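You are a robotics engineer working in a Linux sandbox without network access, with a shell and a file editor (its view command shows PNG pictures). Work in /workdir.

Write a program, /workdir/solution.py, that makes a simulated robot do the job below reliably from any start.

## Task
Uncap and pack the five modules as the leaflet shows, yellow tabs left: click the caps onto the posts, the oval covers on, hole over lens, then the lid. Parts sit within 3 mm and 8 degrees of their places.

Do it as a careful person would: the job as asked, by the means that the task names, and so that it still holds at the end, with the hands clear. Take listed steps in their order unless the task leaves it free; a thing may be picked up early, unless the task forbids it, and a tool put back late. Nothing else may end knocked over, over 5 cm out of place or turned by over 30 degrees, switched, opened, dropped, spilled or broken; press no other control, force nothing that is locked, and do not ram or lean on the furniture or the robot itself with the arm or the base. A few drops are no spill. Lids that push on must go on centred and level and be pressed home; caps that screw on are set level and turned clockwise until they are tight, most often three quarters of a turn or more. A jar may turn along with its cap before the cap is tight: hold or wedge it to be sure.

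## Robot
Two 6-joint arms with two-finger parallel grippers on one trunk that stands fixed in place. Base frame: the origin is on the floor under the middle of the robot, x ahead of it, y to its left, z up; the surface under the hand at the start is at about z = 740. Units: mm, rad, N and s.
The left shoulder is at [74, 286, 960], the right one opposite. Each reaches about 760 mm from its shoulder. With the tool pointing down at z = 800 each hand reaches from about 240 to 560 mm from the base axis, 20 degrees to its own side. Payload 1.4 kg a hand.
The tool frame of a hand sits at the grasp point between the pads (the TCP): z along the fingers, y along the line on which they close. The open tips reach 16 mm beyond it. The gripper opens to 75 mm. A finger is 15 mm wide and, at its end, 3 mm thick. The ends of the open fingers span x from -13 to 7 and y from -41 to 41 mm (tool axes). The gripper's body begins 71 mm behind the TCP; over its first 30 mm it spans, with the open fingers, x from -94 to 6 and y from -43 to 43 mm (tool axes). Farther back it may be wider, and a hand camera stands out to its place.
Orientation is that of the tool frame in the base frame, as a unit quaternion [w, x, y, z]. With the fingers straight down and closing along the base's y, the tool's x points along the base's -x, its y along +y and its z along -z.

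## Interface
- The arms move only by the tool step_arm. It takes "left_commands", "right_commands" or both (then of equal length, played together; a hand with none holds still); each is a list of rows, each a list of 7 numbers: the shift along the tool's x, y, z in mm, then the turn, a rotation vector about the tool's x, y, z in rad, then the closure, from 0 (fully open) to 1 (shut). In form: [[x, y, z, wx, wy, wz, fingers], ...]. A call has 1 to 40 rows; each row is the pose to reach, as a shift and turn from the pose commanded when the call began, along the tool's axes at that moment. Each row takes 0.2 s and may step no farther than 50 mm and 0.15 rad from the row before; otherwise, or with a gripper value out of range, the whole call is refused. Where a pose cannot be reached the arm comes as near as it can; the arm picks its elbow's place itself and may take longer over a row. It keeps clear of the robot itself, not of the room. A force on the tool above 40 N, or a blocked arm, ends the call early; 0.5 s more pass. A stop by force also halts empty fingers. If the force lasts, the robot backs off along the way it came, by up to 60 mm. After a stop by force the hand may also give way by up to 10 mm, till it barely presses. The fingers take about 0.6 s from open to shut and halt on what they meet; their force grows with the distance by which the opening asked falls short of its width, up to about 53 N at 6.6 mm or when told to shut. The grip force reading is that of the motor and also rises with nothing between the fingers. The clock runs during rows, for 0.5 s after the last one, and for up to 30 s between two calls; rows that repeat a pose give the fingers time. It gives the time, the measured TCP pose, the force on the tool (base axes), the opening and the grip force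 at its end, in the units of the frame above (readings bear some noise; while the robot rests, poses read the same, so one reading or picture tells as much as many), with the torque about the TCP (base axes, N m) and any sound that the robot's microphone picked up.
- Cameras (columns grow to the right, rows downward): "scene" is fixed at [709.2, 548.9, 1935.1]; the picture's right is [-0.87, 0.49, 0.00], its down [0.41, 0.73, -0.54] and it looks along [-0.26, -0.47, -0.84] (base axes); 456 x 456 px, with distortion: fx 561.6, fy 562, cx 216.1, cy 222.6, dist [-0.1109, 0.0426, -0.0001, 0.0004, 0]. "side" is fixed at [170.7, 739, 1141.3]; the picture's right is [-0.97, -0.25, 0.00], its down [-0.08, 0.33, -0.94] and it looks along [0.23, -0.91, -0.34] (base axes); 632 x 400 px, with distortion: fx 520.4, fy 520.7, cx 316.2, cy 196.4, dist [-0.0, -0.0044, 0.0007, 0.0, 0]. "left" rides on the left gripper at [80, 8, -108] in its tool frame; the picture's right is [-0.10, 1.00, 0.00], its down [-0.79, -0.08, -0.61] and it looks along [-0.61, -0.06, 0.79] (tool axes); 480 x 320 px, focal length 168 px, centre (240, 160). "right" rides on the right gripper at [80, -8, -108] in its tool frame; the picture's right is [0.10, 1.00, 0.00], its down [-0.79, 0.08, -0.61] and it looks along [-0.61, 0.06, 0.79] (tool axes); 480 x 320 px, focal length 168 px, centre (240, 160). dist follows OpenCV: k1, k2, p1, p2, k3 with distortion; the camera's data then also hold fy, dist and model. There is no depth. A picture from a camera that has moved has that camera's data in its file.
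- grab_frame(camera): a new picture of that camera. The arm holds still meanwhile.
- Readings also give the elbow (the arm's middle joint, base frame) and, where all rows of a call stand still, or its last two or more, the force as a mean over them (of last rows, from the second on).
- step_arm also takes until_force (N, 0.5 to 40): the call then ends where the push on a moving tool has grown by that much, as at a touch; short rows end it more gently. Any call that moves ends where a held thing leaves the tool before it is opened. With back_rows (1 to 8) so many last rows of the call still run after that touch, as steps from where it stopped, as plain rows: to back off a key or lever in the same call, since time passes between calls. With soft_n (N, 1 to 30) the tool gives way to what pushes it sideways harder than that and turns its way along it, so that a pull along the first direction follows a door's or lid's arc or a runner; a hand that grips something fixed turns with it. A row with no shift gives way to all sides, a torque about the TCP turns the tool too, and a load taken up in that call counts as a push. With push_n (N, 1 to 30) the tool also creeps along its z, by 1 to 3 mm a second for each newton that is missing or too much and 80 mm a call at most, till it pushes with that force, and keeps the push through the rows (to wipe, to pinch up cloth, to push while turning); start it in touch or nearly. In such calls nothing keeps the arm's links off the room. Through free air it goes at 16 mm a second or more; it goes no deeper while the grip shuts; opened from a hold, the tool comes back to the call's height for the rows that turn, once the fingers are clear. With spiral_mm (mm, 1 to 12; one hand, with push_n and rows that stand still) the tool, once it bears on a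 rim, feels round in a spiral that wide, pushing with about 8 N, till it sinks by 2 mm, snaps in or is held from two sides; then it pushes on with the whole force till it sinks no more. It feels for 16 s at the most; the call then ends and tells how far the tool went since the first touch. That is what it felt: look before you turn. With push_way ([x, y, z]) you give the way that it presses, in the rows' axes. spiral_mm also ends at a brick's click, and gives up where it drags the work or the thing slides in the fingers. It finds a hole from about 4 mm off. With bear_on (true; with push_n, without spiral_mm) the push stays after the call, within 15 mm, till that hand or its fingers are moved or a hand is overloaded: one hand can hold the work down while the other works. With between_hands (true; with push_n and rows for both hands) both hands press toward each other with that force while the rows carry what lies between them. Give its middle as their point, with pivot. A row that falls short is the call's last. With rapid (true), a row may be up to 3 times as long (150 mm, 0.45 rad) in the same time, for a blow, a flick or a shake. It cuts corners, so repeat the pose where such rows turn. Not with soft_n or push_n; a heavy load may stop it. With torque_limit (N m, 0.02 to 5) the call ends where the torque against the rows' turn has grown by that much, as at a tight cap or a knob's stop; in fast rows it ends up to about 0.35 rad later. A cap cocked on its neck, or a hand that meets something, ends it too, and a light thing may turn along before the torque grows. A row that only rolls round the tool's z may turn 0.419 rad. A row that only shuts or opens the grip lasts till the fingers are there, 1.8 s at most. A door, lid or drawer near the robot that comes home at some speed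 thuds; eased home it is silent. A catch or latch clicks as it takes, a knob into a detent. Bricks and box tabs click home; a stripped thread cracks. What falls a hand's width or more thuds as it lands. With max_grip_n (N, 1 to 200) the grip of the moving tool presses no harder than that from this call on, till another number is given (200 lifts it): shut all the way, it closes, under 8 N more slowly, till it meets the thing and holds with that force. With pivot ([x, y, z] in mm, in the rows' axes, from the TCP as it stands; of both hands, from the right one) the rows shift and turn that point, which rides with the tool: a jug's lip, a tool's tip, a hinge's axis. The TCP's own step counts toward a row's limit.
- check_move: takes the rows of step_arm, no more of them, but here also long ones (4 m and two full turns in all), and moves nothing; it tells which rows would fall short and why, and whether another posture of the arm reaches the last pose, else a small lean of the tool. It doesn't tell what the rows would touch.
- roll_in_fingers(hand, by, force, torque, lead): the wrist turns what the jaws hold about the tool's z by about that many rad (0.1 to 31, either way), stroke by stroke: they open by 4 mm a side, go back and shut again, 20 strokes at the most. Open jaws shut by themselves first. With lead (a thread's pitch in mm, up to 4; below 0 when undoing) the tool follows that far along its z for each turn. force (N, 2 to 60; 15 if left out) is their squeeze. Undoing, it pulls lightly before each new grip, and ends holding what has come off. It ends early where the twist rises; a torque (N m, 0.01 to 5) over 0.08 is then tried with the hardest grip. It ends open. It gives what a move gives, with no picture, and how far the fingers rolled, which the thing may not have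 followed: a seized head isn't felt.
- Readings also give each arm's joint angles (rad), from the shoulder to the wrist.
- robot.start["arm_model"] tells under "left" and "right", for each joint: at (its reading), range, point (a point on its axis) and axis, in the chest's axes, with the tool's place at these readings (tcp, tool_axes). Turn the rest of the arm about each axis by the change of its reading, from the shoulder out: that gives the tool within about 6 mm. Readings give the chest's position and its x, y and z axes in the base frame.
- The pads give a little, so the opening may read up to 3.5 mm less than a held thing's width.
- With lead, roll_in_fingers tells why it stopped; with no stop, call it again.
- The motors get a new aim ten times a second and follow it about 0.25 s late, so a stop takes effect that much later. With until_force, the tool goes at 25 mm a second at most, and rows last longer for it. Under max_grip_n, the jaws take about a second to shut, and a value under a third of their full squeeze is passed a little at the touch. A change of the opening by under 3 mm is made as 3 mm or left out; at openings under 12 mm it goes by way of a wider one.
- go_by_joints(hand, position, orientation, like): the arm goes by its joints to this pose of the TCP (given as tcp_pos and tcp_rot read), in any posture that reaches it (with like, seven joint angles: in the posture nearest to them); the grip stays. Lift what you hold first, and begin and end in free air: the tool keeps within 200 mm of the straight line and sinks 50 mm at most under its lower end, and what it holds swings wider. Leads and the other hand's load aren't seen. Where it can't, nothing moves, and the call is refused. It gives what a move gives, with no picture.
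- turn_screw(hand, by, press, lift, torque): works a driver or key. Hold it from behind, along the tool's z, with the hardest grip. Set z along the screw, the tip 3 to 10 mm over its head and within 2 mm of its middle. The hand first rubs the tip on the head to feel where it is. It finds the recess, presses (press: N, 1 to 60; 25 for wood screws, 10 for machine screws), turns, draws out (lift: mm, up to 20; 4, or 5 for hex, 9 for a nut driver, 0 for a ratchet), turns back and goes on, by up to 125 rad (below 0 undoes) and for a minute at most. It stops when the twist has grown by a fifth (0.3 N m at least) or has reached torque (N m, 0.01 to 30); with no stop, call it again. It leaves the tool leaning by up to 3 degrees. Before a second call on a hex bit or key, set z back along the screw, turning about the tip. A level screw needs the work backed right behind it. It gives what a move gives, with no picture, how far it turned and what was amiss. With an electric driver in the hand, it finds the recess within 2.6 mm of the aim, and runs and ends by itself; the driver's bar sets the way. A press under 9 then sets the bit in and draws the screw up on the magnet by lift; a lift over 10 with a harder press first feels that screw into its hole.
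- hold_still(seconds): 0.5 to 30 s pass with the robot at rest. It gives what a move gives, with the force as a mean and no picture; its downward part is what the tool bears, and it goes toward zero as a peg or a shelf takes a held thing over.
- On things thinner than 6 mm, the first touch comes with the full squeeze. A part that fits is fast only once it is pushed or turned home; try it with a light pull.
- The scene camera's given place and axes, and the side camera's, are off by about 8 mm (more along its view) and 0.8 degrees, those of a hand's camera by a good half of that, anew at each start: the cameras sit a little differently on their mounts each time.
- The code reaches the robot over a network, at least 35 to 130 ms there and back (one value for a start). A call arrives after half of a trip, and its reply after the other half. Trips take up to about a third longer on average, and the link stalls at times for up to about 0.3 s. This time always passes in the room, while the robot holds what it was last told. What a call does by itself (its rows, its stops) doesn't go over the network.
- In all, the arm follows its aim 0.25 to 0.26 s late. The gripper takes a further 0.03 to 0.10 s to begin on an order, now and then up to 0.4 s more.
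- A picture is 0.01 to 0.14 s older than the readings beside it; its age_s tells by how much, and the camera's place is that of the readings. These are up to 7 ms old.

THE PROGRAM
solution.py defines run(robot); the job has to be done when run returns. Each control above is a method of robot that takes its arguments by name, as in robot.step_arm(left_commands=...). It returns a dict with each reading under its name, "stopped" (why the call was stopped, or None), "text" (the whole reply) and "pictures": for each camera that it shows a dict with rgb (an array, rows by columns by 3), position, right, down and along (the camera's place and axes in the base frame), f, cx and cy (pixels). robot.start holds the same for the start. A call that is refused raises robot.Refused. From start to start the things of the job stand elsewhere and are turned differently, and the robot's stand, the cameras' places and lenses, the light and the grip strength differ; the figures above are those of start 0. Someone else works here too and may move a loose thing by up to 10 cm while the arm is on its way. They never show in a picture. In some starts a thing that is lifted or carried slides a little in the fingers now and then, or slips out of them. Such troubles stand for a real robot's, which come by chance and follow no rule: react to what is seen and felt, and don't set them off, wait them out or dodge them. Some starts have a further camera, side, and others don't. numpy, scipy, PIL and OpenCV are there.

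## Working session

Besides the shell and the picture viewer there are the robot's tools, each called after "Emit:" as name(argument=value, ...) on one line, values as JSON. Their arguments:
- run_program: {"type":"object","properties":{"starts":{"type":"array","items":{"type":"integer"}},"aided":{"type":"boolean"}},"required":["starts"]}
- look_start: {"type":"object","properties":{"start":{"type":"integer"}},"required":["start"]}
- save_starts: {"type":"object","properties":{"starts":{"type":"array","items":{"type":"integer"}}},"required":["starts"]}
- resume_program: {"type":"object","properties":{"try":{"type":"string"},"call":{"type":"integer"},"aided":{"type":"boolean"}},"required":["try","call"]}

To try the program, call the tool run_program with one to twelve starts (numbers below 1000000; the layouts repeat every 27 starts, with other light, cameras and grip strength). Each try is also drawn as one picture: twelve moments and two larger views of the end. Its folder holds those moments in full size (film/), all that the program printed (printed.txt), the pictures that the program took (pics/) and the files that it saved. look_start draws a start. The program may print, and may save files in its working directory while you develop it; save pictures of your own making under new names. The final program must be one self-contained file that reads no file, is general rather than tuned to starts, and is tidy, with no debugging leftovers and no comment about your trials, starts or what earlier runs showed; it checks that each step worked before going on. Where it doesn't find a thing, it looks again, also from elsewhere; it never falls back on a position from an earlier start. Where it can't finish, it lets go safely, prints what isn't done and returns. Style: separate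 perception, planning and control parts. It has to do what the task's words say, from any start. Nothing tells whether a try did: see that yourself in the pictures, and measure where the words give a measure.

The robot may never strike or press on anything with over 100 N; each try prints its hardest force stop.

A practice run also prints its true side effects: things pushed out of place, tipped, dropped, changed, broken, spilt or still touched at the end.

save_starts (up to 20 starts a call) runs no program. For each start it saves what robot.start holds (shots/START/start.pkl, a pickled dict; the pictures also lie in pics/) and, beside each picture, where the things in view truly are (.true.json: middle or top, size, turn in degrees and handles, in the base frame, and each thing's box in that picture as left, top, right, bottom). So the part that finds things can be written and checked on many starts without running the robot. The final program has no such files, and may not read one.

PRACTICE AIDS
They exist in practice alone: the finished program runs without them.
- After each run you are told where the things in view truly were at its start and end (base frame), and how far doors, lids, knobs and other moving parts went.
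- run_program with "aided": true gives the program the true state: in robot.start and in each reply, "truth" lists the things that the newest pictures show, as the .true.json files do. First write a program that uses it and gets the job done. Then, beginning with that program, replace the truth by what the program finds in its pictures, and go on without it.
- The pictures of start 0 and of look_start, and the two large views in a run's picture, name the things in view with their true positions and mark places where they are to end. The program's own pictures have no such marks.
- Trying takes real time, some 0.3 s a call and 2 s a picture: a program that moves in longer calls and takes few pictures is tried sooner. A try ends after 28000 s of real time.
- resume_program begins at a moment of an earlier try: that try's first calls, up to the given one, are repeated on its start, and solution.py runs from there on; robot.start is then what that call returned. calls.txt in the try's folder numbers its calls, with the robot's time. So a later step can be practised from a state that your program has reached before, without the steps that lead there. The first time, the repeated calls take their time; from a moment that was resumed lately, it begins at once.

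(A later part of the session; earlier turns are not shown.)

```bash
cd /workdir && for r in 587 590 602 595; do echo == $r; grep -n "DROP\|TROUBLE\|CRASH\|DIP\|DOWN" runs/056_start$r/dev.txt | cut -c1-200 | head -30; done; cat sh.sh; cat tr.py
```

```text
== 587
60:    DIP blister [0. 0.] calls 11 [-1.4  0.8 -3.9  0.7  1.  -0.1] -2.4 
65:    DOWN blister [ 0.5 -0.2 -1.1  0.1 -0.3  0.1] -0.7 0
111:    DIP cap [0. 0.] calls 10 [-0.8 -1.5 -3.2 -1.2  0.7 -0. ] -2.9 
117:    DOWN cap [-1.2 -1.2  0.6 -0.1 -0.4  0.1] 0.7 1
169:    DIP cap [0. 0.] calls 11 [-0.   1.2 -3.1  0.7 -0.1  0.2] -2.9 
175:    DOWN cap [-1.   0.7  1.4 -0.1 -0.4 -0.5] 1.5 1
222:    DIP cap [0. 0.] calls 5 [ 0.7 -0.4 -3.5 -0.3 -0.8  0.1] -3.4 
229:    DOWN cap [-0.3 -0.2  0.8  0.3 -0.4 -0.1] 0.9 1
282:    DIP cap [0. 0.] calls 12 [-0.5  1.3 -1.1 -0.1 -0.5 -0.1] -1.0 
289:    DOWN cap [-0.8  0.3  1.2 -0.4 -0.2 -0.3] 1.3 1
343:TROUBLE the cap is not where it was
401:    DIP cap [0. 0.] calls 7 [-2.1 -0.9 -5.9 -0.   0.2 -0.2] -5.9 
408:    DOWN cap [-1.1 -0.6  1.2 -0.1 -0.3  0.4] 1.3 1
435:    DIP module [0. 0.] calls 14 [ 1.9 -3.3 -5.  -1.1 -0.7  0.2] -4.8 
438:    DOWN module [ 0.1 -0.1  2.2 -0.3 -0.1  0.2] 2.3 0
463:    DIP module [0. 0.] calls 8 [ 1.1 -1.4 -5.4 -1.1 -0.8  0.1] -5.1 
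466:    DOWN module [-0.6  1.5  0.4  0.5  0.4 -0. ] 0.5 0
492:    DIP module [0. 0.] calls 17 [-1.1 -1.5 -3.7 -0.9  0.6 -0.2] -3.5 
495:    DOWN module [ 1.   1.7  0.7  0.2 -0.3 -0.1] 0.7 0
519:    DIP module [0. 0.] calls 5 [-1.4 -2.2 -5.8 -1.3  0.9 -0.3] -5.5 
522:    DOWN module [-0.9 -1.4  1.  -0.3  0.2 -0.3] 1.0 0
543:    DIP module [0. 0.] calls 7 [-1.7 -1.8 -5.2 -1.5  0.7  0.2] -4.9 
546:    DOWN module [-1.2 -0.3  3.2  0.  -0.   0.1] 3.2 0
594:    DIP cover [0. 0.] calls 29 [  0.9  -1.2  -5.2 -10.   -0.9  -0.1] -3.0 true [ 0  0 10] yaw -91 -91 tilt 10 0 mod [394 -38 761]
602:    DOWN cover [-0.9  1.8 -0.9  1.   0.3 -0.2] -0.6 1
641:    DIP cover [0. 0.] calls 16 [  1.7  -1.8  -6.9 -10.1  -0.8  -0.3] -4.7 true [0 0 8] yaw -92 -93 tilt 10 1 mod [393  -5 761]
650:    DOWN cover [-1.8  2.2 -1.1  1.4  0.4 -0. ] -0.8 1
712:    DIP cover [0. 0.] calls 10 [ 1.   1.6  0.3 -9.5  0.2 -0.6] 2.4 true [ 2 -2 15] yaw -94 -90 tilt 10 1 mod [393  99 761]
726:    DIP cover [0. 0.] calls 16 [ -0.7  -0.5  -3.2 -10.9   1.   -1.1] -0.8 true [ 1  0 11] yaw -94 -91 tilt 11 3 mod [392  99 762]
734:    DOWN cover [-1.5  0.3 -1.   0.6  0.  -0.3] -0.9 1
== 590
60:    DIP blister [0. 0.] calls 8 [-0.4  0.7 -4.3  0.5 -1.2  0.1] -2.5 
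65:    DOWN blister [-0.3  0.3 -0.7  0.4 -0.3 -0. ] -0.3 0
110:    DIP cap [0. 0.] calls 8 [-0.2  0.7 -6.8  0.4  0.9  0.2] -6.6 
117:    DOWN cap [-0.5  0.2  0.6 -0.1 -0.3 -0.2] 0.7 1
172:    DIP cap [0. 0.] calls 8 [-0.   1.6 -1.7  0.6  0.7  0.1] -1.6 
179:    DOWN cap [-0.4  0.1 -0.   0.2 -0.3  0.1] 0.1 1
232:    DIP cap [0. 0.] calls 7 [-0.1 -0.7 -3.3 -0.7  0.1  0.1] -3.1 
239:    DOWN cap [-0.6 -0.1  1.  -0.2 -0.2  0.2] 1.1 1
296:    DIP cap [0. 0.] calls 8 [-0.1 -0.8 -3.1 -0.6 -1.2  0.1] -2.8 
303:    DOWN cap [-0.4 -0.1  1.1  0.1 -0.   0.2] 1.1 1
376:    DIP cap [0. 0.] calls 9 [-0.2  1.1 -3.5  0.6  0.6  0.1] -3.3 
382:    DOWN cap [ 0.4  0.6  0.6 -0.3  0.6  0.1] 0.8 1
397:TROUBLE the fingers did not close on the module
416:TROUBLE the module does not show clearly
430:TROUBLE the fingers did not close on the module
451:    DIP module [0. 0.] calls 12 [-1.4 -1.8 -6.6 -0.9  0.7 -0.1] -6.4 
454:    DOWN module [ 0.5  0.6  2.1  0.1 -0.   0.4] 2.1 0
476:    DIP module [0. 0.] calls 8 [-1.2 -1.3 -4.7 -1.5  0.4  0.2] -4.4 
479:    DOWN module [ 0.6  0.1  0.3 -0.  -0.  -0. ] 0.3 0
506:    DIP module [0. 0.] calls 5 [-1.5 -1.7 -4.2 -1.   0.6  0. ] -4.0 
509:    DOWN module [-0.3  0.2 -0.  -0.1 -0.  -0. ] 0.0 0
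532:    DIP module [0. 0.] calls 8 [ 0.7 -1.4 -5.4 -1.3 -0.8 -0. ] -5.1 
535:    DOWN module [ 0.1 -0.6  0.6  0.3  0.3  0.1] 0.7 0
558:    DIP module [0. 0.] calls 14 [-1.4 -1.5 -4.6 -0.9  0.5  0.2] -4.4 
561:    DOWN module [ 1.4  1.7  0.1  0.1 -0.2  0.2] 0.2 0
609:    DIP cover [0. 0.] calls 35 [ 0.1 -0.6 -5.2 -9.8 -0.4  0.1] -3.1 true [0 0 9] yaw -89 -89 tilt 8 0 mod [393 -39 761]
617:    DOWN cover [-0.9  0.1 -0.6  0.7  0.3 -0.4] -0.4 1
649:    DIP cover [0. 0.] calls 11 [-0.1 -0.1 -0.3 -9.3 -0.3  0.3] 1.7 true [ 0  0 16] yaw -89 -90 tilt 9 2 mod [395  -5 761]
666:    DIP cover [0. 0.] calls 16 [  0.8  -1.2  -4.6 -10.2  -1.3   0.6] -2.4 true [ 0  0 10] yaw -89 -88 tilt 10 4 mod [392  -6 762]
674:    DOWN cover [ 0.6  0.4 -1.8  0.5  0.1 -0.3] -1.7 1
== 602
60:    DIP blister [0. 0.] calls 8 [-0.   2.  -1.6  1.1  0.5 -0.1] -0.8 
83:    DIP blister [0. 0.] calls 25 [ 0.5  0.9 -4.2  0.8 -0.8  0.2] -2.9 
88:    DOWN blister [ 0.4 -0.1 -2.  -0.   0.3  0. ] -1.6 0
134:    DIP cap [0. 0.] calls 7 [ 0.1  0.8 -3.6  1.1 -0.3  0.1] -3.4 
142:    DOWN cap [ 0.4  0.1 -1.1 -0.6 -0.1 -0. ] -1.0 1
198:    DIP cap [0. 0.] calls 17 [ 0.3 -1.1 -0.3 -1.  -0.2 -0.2] -0.1 
205:    DOWN cap [ 0.4  0.1 -1.   0.3 -0.   0.1] -0.9 1
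292:    DIP cap [0. 0.] calls 25 [ 41.1 -20.1   5.2  -1.7  -3.2   0. ] 5.9 
303:TROUBLE the left hand was stopped: stopped in row 9 (left hand): the force on the tool passed its limit at 40 N (the readings are from after the stop); the commanded pose is now the measured one
307:TROUBLE the robot refused step_arm: row 6 steps farther than a row can; nothing moved
476:    DIP cap [0. 0.] calls 17 [-1.2  0.3 -3.3  0.1  0.5  0.1] -3.2 
486:    DOWN cap [-0.4 -0.2 -1.9 -0.2  0.2  0. ] -1.8 1
629:    DIP cap [0. 0.] calls 11 [-0.1 -0.1  0.4  0.7 -0.2 -0.1] 0.6 
639:    DOWN cap [ 1.8  1.2 -2.2  0.2 -0.4  0.1] -2.2 1
681:TROUBLE the cap has shifted in the fingers
708:TROUBLE the cap has shifted in the fingers
752:TROUBLE the cap has shifted in the fingers
794:TROUBLE the cap has shifted in the fingers
844:    DIP cap [0. 0.] calls 8 [ 1.3 -2.3 -6.  -0.6 -0.3 -0.2] -5.9 
854:    DOWN cap [ 1.1 -1.8 -1.9 -0.6 -0.5  0.3] -1.8 1
885:    DIP module [0. 0.] calls 5 [-1.6 -3.8 -7.2 -1.6  0.7 -0.1] -6.8 
891:    DOWN module [-0.5 -1.3 -0.6 -0.3  0.1 -0.1] -0.5 0
934:    DIP module [0. 0.] calls 7 [-0.4  0.4 -0.7 -0.4 -0.2  0.3] -0.6 
942:    DIP module [0. 0.] calls 5 [ 0.6 -0.8 -4.6 -1.2 -1.   0.2] -4.3 
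948:    DOWN module [ 1.6 -1.2 -3.6 -0.2 -0.2  0.2] -3.5 0
985:    DIP module [0. 0.] calls 5 [-1.5 -3.  -4.7 -1.2  0.5  0.3] -4.4 
991:    DOWN module [-0.5  0.2 -1.1  0.1 -0.   0.3] -1.0 0
1041:    DIP module [0. 0.] calls 16 [-1.4 -2.4 -5.3 -0.9  0.7  0. ] -5.1 
1047:    DOWN module [-0.6 -0.5 -1.5  0.2  0.1  0. ] -1.4 0
1084:    DIP module [0. 0.] calls 9 [-0.9 -1.9 -6.  -1.2  0.7 -0.1] -5.7 
== 595
55:TROUBLE the blister is not where it was
96:    DIP blister [0. 0.] calls 12 [-0.3 -0.8 -2.2 -1.  -0.1  0.2] -1.8 
101:    DOWN blister [ 0.3 -0.6 -0.8  0.4  0.2  0.1] -0.5 0
144:    DIP cap [0. 0.] calls 9 [-0.1  1.  -8.9  0.7 -0.1 -0.1] -8.8 
151:    DOWN cap [ 0.9 -0.4 -0.6 -0.3 -0.2 -0.1] -0.5 1
225:    DIP cap [0. 0.] calls 19 [-0.2 -1.1 -4.  -0.1  0.9  0.2] -3.8 
231:    DOWN cap [ 0.4 -0.4  0.9 -0.3  0.3  0.2] 0.9 1
289:    DIP cap [0. 0.] calls 5 [-0.8 -0.5 -4.2 -0.4  1.7  0.1] -3.8 
297:    DOWN cap [-0.8  0.3  0.7  0.3 -0.5  0.1] 0.8 1
357:    DIP cap [0. 0.] calls 7 [-1.2 -0.1 -5.9 -0.7 -0.3  0.3] -5.8 
364:    DOWN cap [-0.9  0.   1.4  0.6  0.4 -0.2] 1.5 1
427:    DIP cap [0. 0.] calls 8 [-0.8 -0.9 -6.5  0.4  0.5  0.2] -6.4 
434:    DOWN cap [-0.1 -0.3  0.4  0.  -0.  -0.1] 0.4 1
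457:    DIP module [0. 0.] calls 7 [ 2.7 -3.2 -6.6 -1.3 -1.  -0. ] -6.3 
460:    DOWN module [ 1.4 -0.9  0.2 -0.1 -0.4 -0.1] 0.3 0
481:    DIP module [0. 0.] calls 9 [ 0.9 -1.3 -5.  -1.2 -0.6 -0.1] -4.8 
484:    DOWN module [ 0.5  1.1 -0.9 -0.  -0.1 -0.2] -0.9 0
505:    DIP module [0. 0.] calls 8 [ 1.3 -2.1 -4.9 -1.2 -0.5  0.1] -4.6 
508:    DOWN module [ 1.  -1.6  1.5 -0.5 -0.2  0.1] 1.6 0
529:    DIP module [0. 0.] calls 10 [ 0.4 -1.9 -6.3 -0.8 -0.2  0.4] -6.1 
532:    DOWN module [ 0.4 -1.4  0.9 -0.4 -0.2  0.4] 1.0 0
553:    DIP module [0. 0.] calls 10 [ 0.1 -1.5 -4.7 -1.1 -0.4  0.2] -4.5 
556:    DOWN module [-0.4  0.1  0.8  0.  -0.1  0. ] 0.9 0
614:    DIP cover [0. 0.] calls 16 [ 0.1 -0.9 -4.3 -9.2 -0.1  0.1] -2.3 true [ 1 -1 10] yaw -93 -93 tilt 10 1 mod [392 -86 762]
623:    DOWN cover [ 0.4  0.2 -1.9  0.6  0.   0.3] -1.8 1
667:    DIP cover [0. 0.] calls 33 [ 1.8 -1.  -4.4 -9.7 -0.9 -0. ] -2.3 true [ 1  0 10] yaw -93 -97 tilt 11 2 mod [ 392 -122  762]
676:    DOWN cover [ 0.3  0.1 -1.9  0.8  0.1  0.1] -1.7 1
714:    DIP cover [0. 0.] calls 18 [ 0.7 -0.9 -3.6 -9.  -0.2  0.2] -1.6 true [ 1  0 10] yaw -91 -93 tilt 11 3 mod [ 392 -155  762]
723:    DOWN cover [ 0.3  0.6 -2.   0.9  0.2 -0.1] -1.8 1
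730:TROUBLE what seemed a cover is a overturned cover
#!/bin/bash
# sh.sh RUN pattern before after
grep -v 'plate \|cal \|mount\|hovering\|arrived\|settled\|in hand\|survey\|^$' runs/$1/dev.txt | grep -m1 -B$3 -A$4 "$2" | cut -c1-${5:-140}
from lib import *
import sys
# tr.py RUN name : when does a true thing tilt
L=loadlog(sys.argv[1]); last={}
for e in L:
    for t in e['reply'].get('truth',[]) or []:
        if (t.get('tilt') or 0)>25 and (t.get('tilt') or 0)<155 and t['centre'][2]<775:
            key=(t['name'],tuple(np.round(np.array(t['centre'][:2])/15)))
            if key not in last: print(e['n'],t['name'],t['centre'],t['yaw'],t['tilt']); last[key]=1
```

```bash
cd /workdir && cat src/h_job.py
```

```text
# ======================================================================================
# The job
# ======================================================================================

class Job(Hands):
    """The steps of the leaflet, one after the other, each tried again if it goes wrong."""

    STEPS = {BLISTER: "the blister in its nest", CAP: "caps on the posts", MODULE: "modules in the pockets",
             COVER: "covers on the modules", LID: "the lid on the blister"}
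    SOURCES = {CAP: (CAP, CAPPED)}
    SWEEP = {"left": [(300, 180), (300, 400), (470, 400), (470, 180)],
             "right": [(250, -50), (230, -250), (230, -420), (400, -450), (400, -250), (580, -400), (580, -150)]}
    OUTSKIRTS = {"left": [(620, 350), (430, 30)], "right": [(680, -200), (680, -450), (520, -560)]}
    PATIENCE = 10       # the mishaps that are put up with in one step of the leaflet

    def __init__(self, robot):
        super().__init__(robot)
        self.sweeps, self.disturbed = 0, False
        self.survey_due, self.leads = True, []      # whether something has to be looked for, and where things were lost

    # ---- getting to know the bench

    def prepare(self):
        """Find the plate, and learn the errors of cameras and arms."""
        pictures, shots = dict(self.link.reading["pictures"]), []
        for attempt in range(4):
            for arm in self.arms:
                mount, share = find_mount(pictures[arm.side], arm.read_pose)
                arm.mount = mount if share > 0.6 or arm.mount is None else arm.mount
                dbg('  mount %.2f' % share)  # DEV
            self.scene.plate = guess_plate([Shot(picture) for picture in pictures.values()])
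            if self.scene.plate is not None:
                self.calibration.start_over(self.scene.plate)
                shots = []
                for arm in (self.right, self.left):
                    self.stand_by(self.planner.other(arm))
                    shots.append(self.calibrate(arm))
                if min(map(len, shots)) >= 3:
                    self.calibration.fix_plate()
                    self.scene.find_leaflet(sum(shots, [])[::3])
                    return
            for arm in self.arms:
                self.travel(arm, arm.station(0.25 * attempt - 0.2, 270, 930))
            pictures = {camera: self.link.picture(camera) for camera in pictures}
        self.scene.plate = None
        raise Trouble("the plate with the posts is not to be found")

    def sweep(self):
        """Shots of the whole bench, each time from other places."""
        aside, shots = 50 * bool(self.sweeps) * np.array([np.cos(2.4 * self.sweeps), np.sin(2.4 * self.sweeps)]), []
        for arm in self.arms:
            self.stand_by(self.planner.other(arm))
            arm.closure = 0.0
            for target in self.SWEEP[arm.side] + (self.OUTSKIRTS[arm.side] if self.sweeps else []):
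                if self.view(arm, np.array([*(target + aside), TABLE_Z]), 270 - 30 * (self.sweeps % 2)):
                    shots.append(self.look(arm))
        self.sweeps += 1
        return shots

    def look_around(self, place):
        """Shots of one place from several sides."""
        arm, shots = min(self.arms, key=lambda arm: np.linalg.norm((place - arm.chain.base)[:2])), []
        self.stand_by(self.planner.other(arm))
        arm.closure = 0.0
        target = np.array([max(place[0], 240), place[1], TABLE_Z])
        for turn, lean in ((0, 20), (45, 10), (-45, 10), (0, -5)):
            if any(self.view(arm, target, distance, turn * DEG, lean * DEG, off * DEG) for distance, off in ((220, 25), (270, 10))):
                shots.append(self.look(arm))
        return shots

    def seek(self, place):
        self.survey_due, self.disturbed, self.leads = True, True, self.leads + [place]

    def survey(self):
        """Look for what is missing: first where it was lost, then over the whole bench."""
        scene, self.survey_due, self.scene.strangers = self.scene, False, []
        for lead in self.leads[-2:] + [None] * 2:
            shots = self.sweep() if lead is None else self.look_around(lead)
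            if not shots:
                continue
            if lead is None and len(scene.trays) < len(TRAY_SIZES):
                scene.find_trays(shots)
            scene.confirm(shots)
            for kind in (BLISTER, LID):
                if kind in scene.missing():
                    scene.find_long(shots, kind, lead)
            if MODULE in scene.missing():
                scene.find_in_pockets(shots)
            kinds = [kind for kind in scene.missing() if kind in (SMALL_KINDS if self.disturbed else (CAPPED, COVER))]
            scene.find_small(shots, [posture for kind in kinds for posture in (kind.postures if self.disturbed else [kind])])
            for thing in scene.things: show(self, 'survey', thing) if thing.seat is None else 0  # DEV
            if not scene.missing():
                self.leads = []
                return

    # ---- seats

    def free_seats(self, kind):
        seats = [seat for seat in range(1 if kind.long else 5) if not self.scene.seated(kind, seat)]
        return [seat for seat in seats if kind is not COVER or self.scene.seated(MODULE, seat)]

    def unfastened(self, kind):
        return [thing for thing in self.scene.things if thing.kind is kind and thing.seat is not None and not thing.home]

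    def best_seat(self, thing):
        """The free seat that is easiest to fill with this thing."""
        takings, seats = self.planner.takings(thing), self.free_seats(thing.kind)
        costs = [min(self.planner.direct(thing, self.scene.seat_pose(thing.kind, seat), takings).cost, 9) for seat in seats]
        return seats[int(np.argmin(costs))]

    def bring(self, thing):
        """Take the thing and carry it to a seat, or to a free spot from where that is easier."""
        seat = self.best_seat(thing)
        self.deliver(self.take(thing, lambda thing: self.planner.carry(thing, self.scene.seat_pose(thing.kind, seat))), seat)

    def deliver(self, arm, seat):
        thing = arm.load
        plan = self.planner.carry(thing, self.scene.seat_pose(thing.kind, seat))
        dbg('  deliver', thing.kind.name, seat, 'cost %.1f' % plan.cost, plan.final)  # DEV
        if plan.final and thing.kind is LID:
            self.close_pack(arm, plan.goal)
        elif plan.final:
            self.seat(arm, seat, plan.goal)
        else:
            self.set_down(arm, self.planner.parking(arm) if plan.goal is None else plan.goal)

    def seat(self, arm, seat, goal):
        """Put the load into its seat, press it home and see that it is there."""
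        thing, kind, clicks = arm.load, arm.load.kind, self.link.clicks
        spot = self.planner.touch_spot(arm, goal) if kind is COVER else None
        if spot is not None:
            self.find_foot(arm, spot)
        self.work_in(arm, goal, self.scene.seated(MODULE, seat) if kind is COVER else None)
        if kind is COVER and self.link.clicks > clicks:
            self.centre(arm, goal)
        self.let_go(arm)
        thing.pose, thing.seat, thing.home = self.scene.seat_pose(kind, seat), seat, self.link.clicks > clicks
        self.move(arm, raised(arm.tool, 25), 60, 0)
        thing.home = self.link.clicks > clicks
        checkpoint(self, arm=arm.side)  # DEV
        if kind in (BLISTER, MODULE):
            self.check_seat(arm, thing)
            thing.home = True

    def close_pack(self, arm, goal):
        """Let the lid slip over the blister by its own weight."""
        lid, seating = arm.load, SEATINGS[LID]
        self.measure_lid(arm)
        self.hover(arm, goal, seating.entry + 2.0)
        self.let_go(arm)
        lid.pose, lid.seat = goal, 0
        self.move(arm, raised(arm.tool, 30), 60, 0)
        self.inspect(arm, lid); lid.pose = goal  # DEV

    def fasten(self, thing):
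        """Press a thing that lies in its seat until it clicks; if it will not, it has to be put in anew."""
        thing.presses += 1
        thing.home = self.press_home(thing, (-1, 0, 1)[thing.presses % 3] * (thing.kind is LID))
        if not thing.home and thing.presses % 3 == 0:
            if thing.kind is not COVER:
                thing.seat, thing.propped = None, thing.kind.long
                raise Trouble(f"the {thing.kind.name} does not click home")
            self.check_seat(self.planner.press(thing).arm, thing)
            thing.home = True

    # ---- the steps

    def uncap(self, capped):
        """Pull the cap off between the hands, click it onto a post, and put the bare module by."""
        clicks = self.link.clicks
        holder = self.grip(capped, self.planner.lift)
        taker = self.planner.other(holder)
        if self.link.clicks < clicks and self.leaves_module(holder):
            cap = self.note_uncapped(holder)
            self.check_load(holder, fresh=True)
            return self.deliver(holder, self.best_seat(cap))
        module = self.join(self.lift(holder), MODULE, CONTACTS, 40)
        self.met = {arm.side: (arm.q, arm.slack) for arm in self.arms}
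        self.pull_apart(holder, taker)
        self.scene.things.append(module)
        cap = self.note_uncapped(holder)
        self.stand_by(taker)
        self.check_load(holder, fresh=True)
        self.deliver(holder, self.best_seat(cap))
        self.put_by(self.hand_back(taker))

    def leaves_module(self, holder):
        """Lift a cap that the squeeze alone has popped off; true if its module is seen to stay behind."""
        frame, views = holder.load.level, self.planner.side_views(holder, holder.tool, behind=True)
        self.move(holder, raised(holder.tool, 22), 30)
        for tool in views[:3]:
            self.travel(holder, tool)
            module = self.scene.identify([self.look(holder).masked([holder.load.hull], 3)], frame, (MODULE,), 12)
            dbg('    left behind', module and module.score)  # DEV
            if module:
                self.scene.things.append(module)
                return True
        return False

    def note_uncapped(self, holder):
        """From now on this hand holds a cap alone; gives that cap."""
        self.scene.forget(holder.load)
        holder.load, holder.load_pose = Thing(CAP, holder.load.pose), holder.load_pose @ pose(CAP_ON_MODULE * UP)
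        self.scene.things.append(holder.load)
        return holder.load

    def put_by(self, arm):
        """Set a bare module down where it is handy for the pocket that will be its own."""
        seats = self.free_seats(MODULE)
        self.put_near(arm, self.scene.seat_pose(MODULE, seats[(len(self.scene.loose(MODULE)) - 1) % len(seats)]))

    def put_near(self, arm, frame):
        plan = self.planner.relay(arm.load, frame, self.planner.takings(arm.load))
        self.set_down(arm, self.planner.parking(arm) if plan.goal is None else plan.goal)

    def turn_over(self, overturned):
        """Pass a cap or a cover that lies upside down to the other hand, which sets it down the right way up."""
        giver, kind = self.take(overturned, self.planner.lift), overturned.kind
        overturned.kind, giver.load_pose = kind.upright, giver.load_pose @ kind.rest
        try:
            thing = self.join(giver, kind.upright, COVER_RING if kind.upright is COVER else CAP_DISC, 30)
        finally:
            overturned.kind, giver.load_pose = kind, giver.load_pose @ inverse(kind.rest)
        self.scene.forget(overturned)
        self.scene.things.append(thing)
        self.let_go(giver, 8)
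        self.draw_back(giver, -thing.pose[:3, 2])
        self.stand_by(giver)
        taker = self.planner.other(giver)
        self.set_down(taker, self.planner.parking(taker))

    def stand_up(self, thing):
        """Take a toppled thing, tip it back as far as the hand allows, and let it settle on its foot."""
        arm = self.grip(thing, self.planner.lift)
        self.move(arm, raised(arm.tool, 22), 50)
        angle = righting(inverse(arm.load_pose))
        if angle < min(thing.kind.tipped - 45 * DEG, 60 * DEG):
            self.put_near(arm, arm.station(0.0, 380, TABLE_Z))
            raise Trouble(f"the {thing.kind.name} needs another grip to be stood up")
        goal = self.planner.parking(arm, angle)
        self.travel(arm, self.holding(arm, goal, 25))
        self.feel_load(arm)
        self.move(arm, self.holding(arm, goal, -5), 20)
        self.let_go(arm, 8)
        self.move(arm, raised(arm.tool, 40))
        self.scene.forget(thing)
        self.seek(thing.place)

    def handling(self, kind):
        if kind.upright is not kind:
            return self.stand_up if kind in TOPPLED else self.turn_over
        return self.uncap if kind is CAPPED else self.bring

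    def clear_away(self, thing):
        arm = self.take(thing, self.planner.lift)
        self.set_down(arm, self.planner.parking(arm))

    def advance(self, kind):
        """Do one piece of work toward filling the seats of this kind."""
        strays = [thing for thing in self.scene.strays() if thing.failures < 3]
        things = strays or self.scene.loose(*self.SOURCES.get(kind, (kind,)))
        if self.survey_due:
            return self.survey()
        if self.unfastened(kind):
            return self.fasten(self.unfastened(kind)[0])
        if not things:
            self.survey_due = self.disturbed = True
            raise Trouble(f"no {kind.name} is in sight")
        thing = min(things, key=lambda thing: (thing.failures, thing.kind is not kind, self.planner.lift(thing).cost))
        try:
            (self.clear_away if strays and thing.kind not in TOPPLED else self.handling(thing.kind))(thing)
        except MISHAPS:
            thing.failures, thing.kinds = thing.failures + 1, self.scene.lookalikes(thing.kind)
            raise

    def recover(self, trouble):
        """Get both hands free again, with what they hold set down."""
        for _ in range(5):
            dbg('TROUBLE', trouble); checkpoint(self)  # DEV
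            if isinstance(trouble, Lost):
                self.scene.forget(trouble.thing)
                self.seek(trouble.thing.place)
            try:
                for arm in self.arms:
                    self.rise(arm)
                    self.feel_load(arm)
                for arm in sorted(self.arms, key=lambda arm: arm.from_below):
                    if arm.from_below:
                        self.put_by(self.hand_back(arm))
                    elif arm.load:
                        self.set_down(arm, self.planner.parking(arm))
                return
            except MISHAPS as another:
                dbg('' if isinstance(another, Trouble) else 'CRASH ' + __import__('traceback').format_exc())  # DEV
                trouble = another
        raise trouble

    def undone(self):
        counts = {kind: sum(thing.kind is kind and thing.home for thing in self.scene.things) for kind in self.STEPS}
        return [text if kind.long else f"{5 - counts[kind]} {text}" for kind, text in self.STEPS.items()
                if counts[kind] < (1 if kind.long else 5)]

    def next_step(self, mishaps):
        """The first step of the leaflet that is still open and can be worked on, or None."""
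        steps = [BLISTER] if self.free_seats(BLISTER) else [kind for kind in self.STEPS if self.free_seats(kind) or self.unfastened(kind)]
        return next((kind for kind in steps if mishaps[kind] <= self.PATIENCE and (kind is not LID or len(steps) == 1)), None)

    def work(self):
        mishaps = collections.Counter()
        for _ in range(160):
            kind = self.next_step(mishaps)
            if kind is None:
                return
            try:
                self.advance(kind)
                checkpoint(self)  # DEV
            except MISHAPS as trouble:
                dbg('' if isinstance(trouble, Trouble) else 'CRASH ' + __import__('traceback').format_exc())  # DEV
                mishaps[kind] += 1
                self.recover(trouble)

    def finish(self):
        """Leave nothing in the fingers, take the hands clear, and tell what is not done."""
        for arm in self.arms:
            with contextlib.suppress(*MISHAPS):
                if arm.load:
                    self.lay_down(arm)
        for arm in self.arms:
            with contextlib.suppress(*MISHAPS):
                self.stand_by(arm)
        print("Not done: " + ", ".join(self.undone()) if self.undone() else "All five modules are packed.")


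def run(robot):
    job = Job(robot)
    try:
        job.prepare()
        job.work()
    except MISHAPS as trouble:
        print(f"Giving up: {trouble}.")
    finally:
        job.finish()
```

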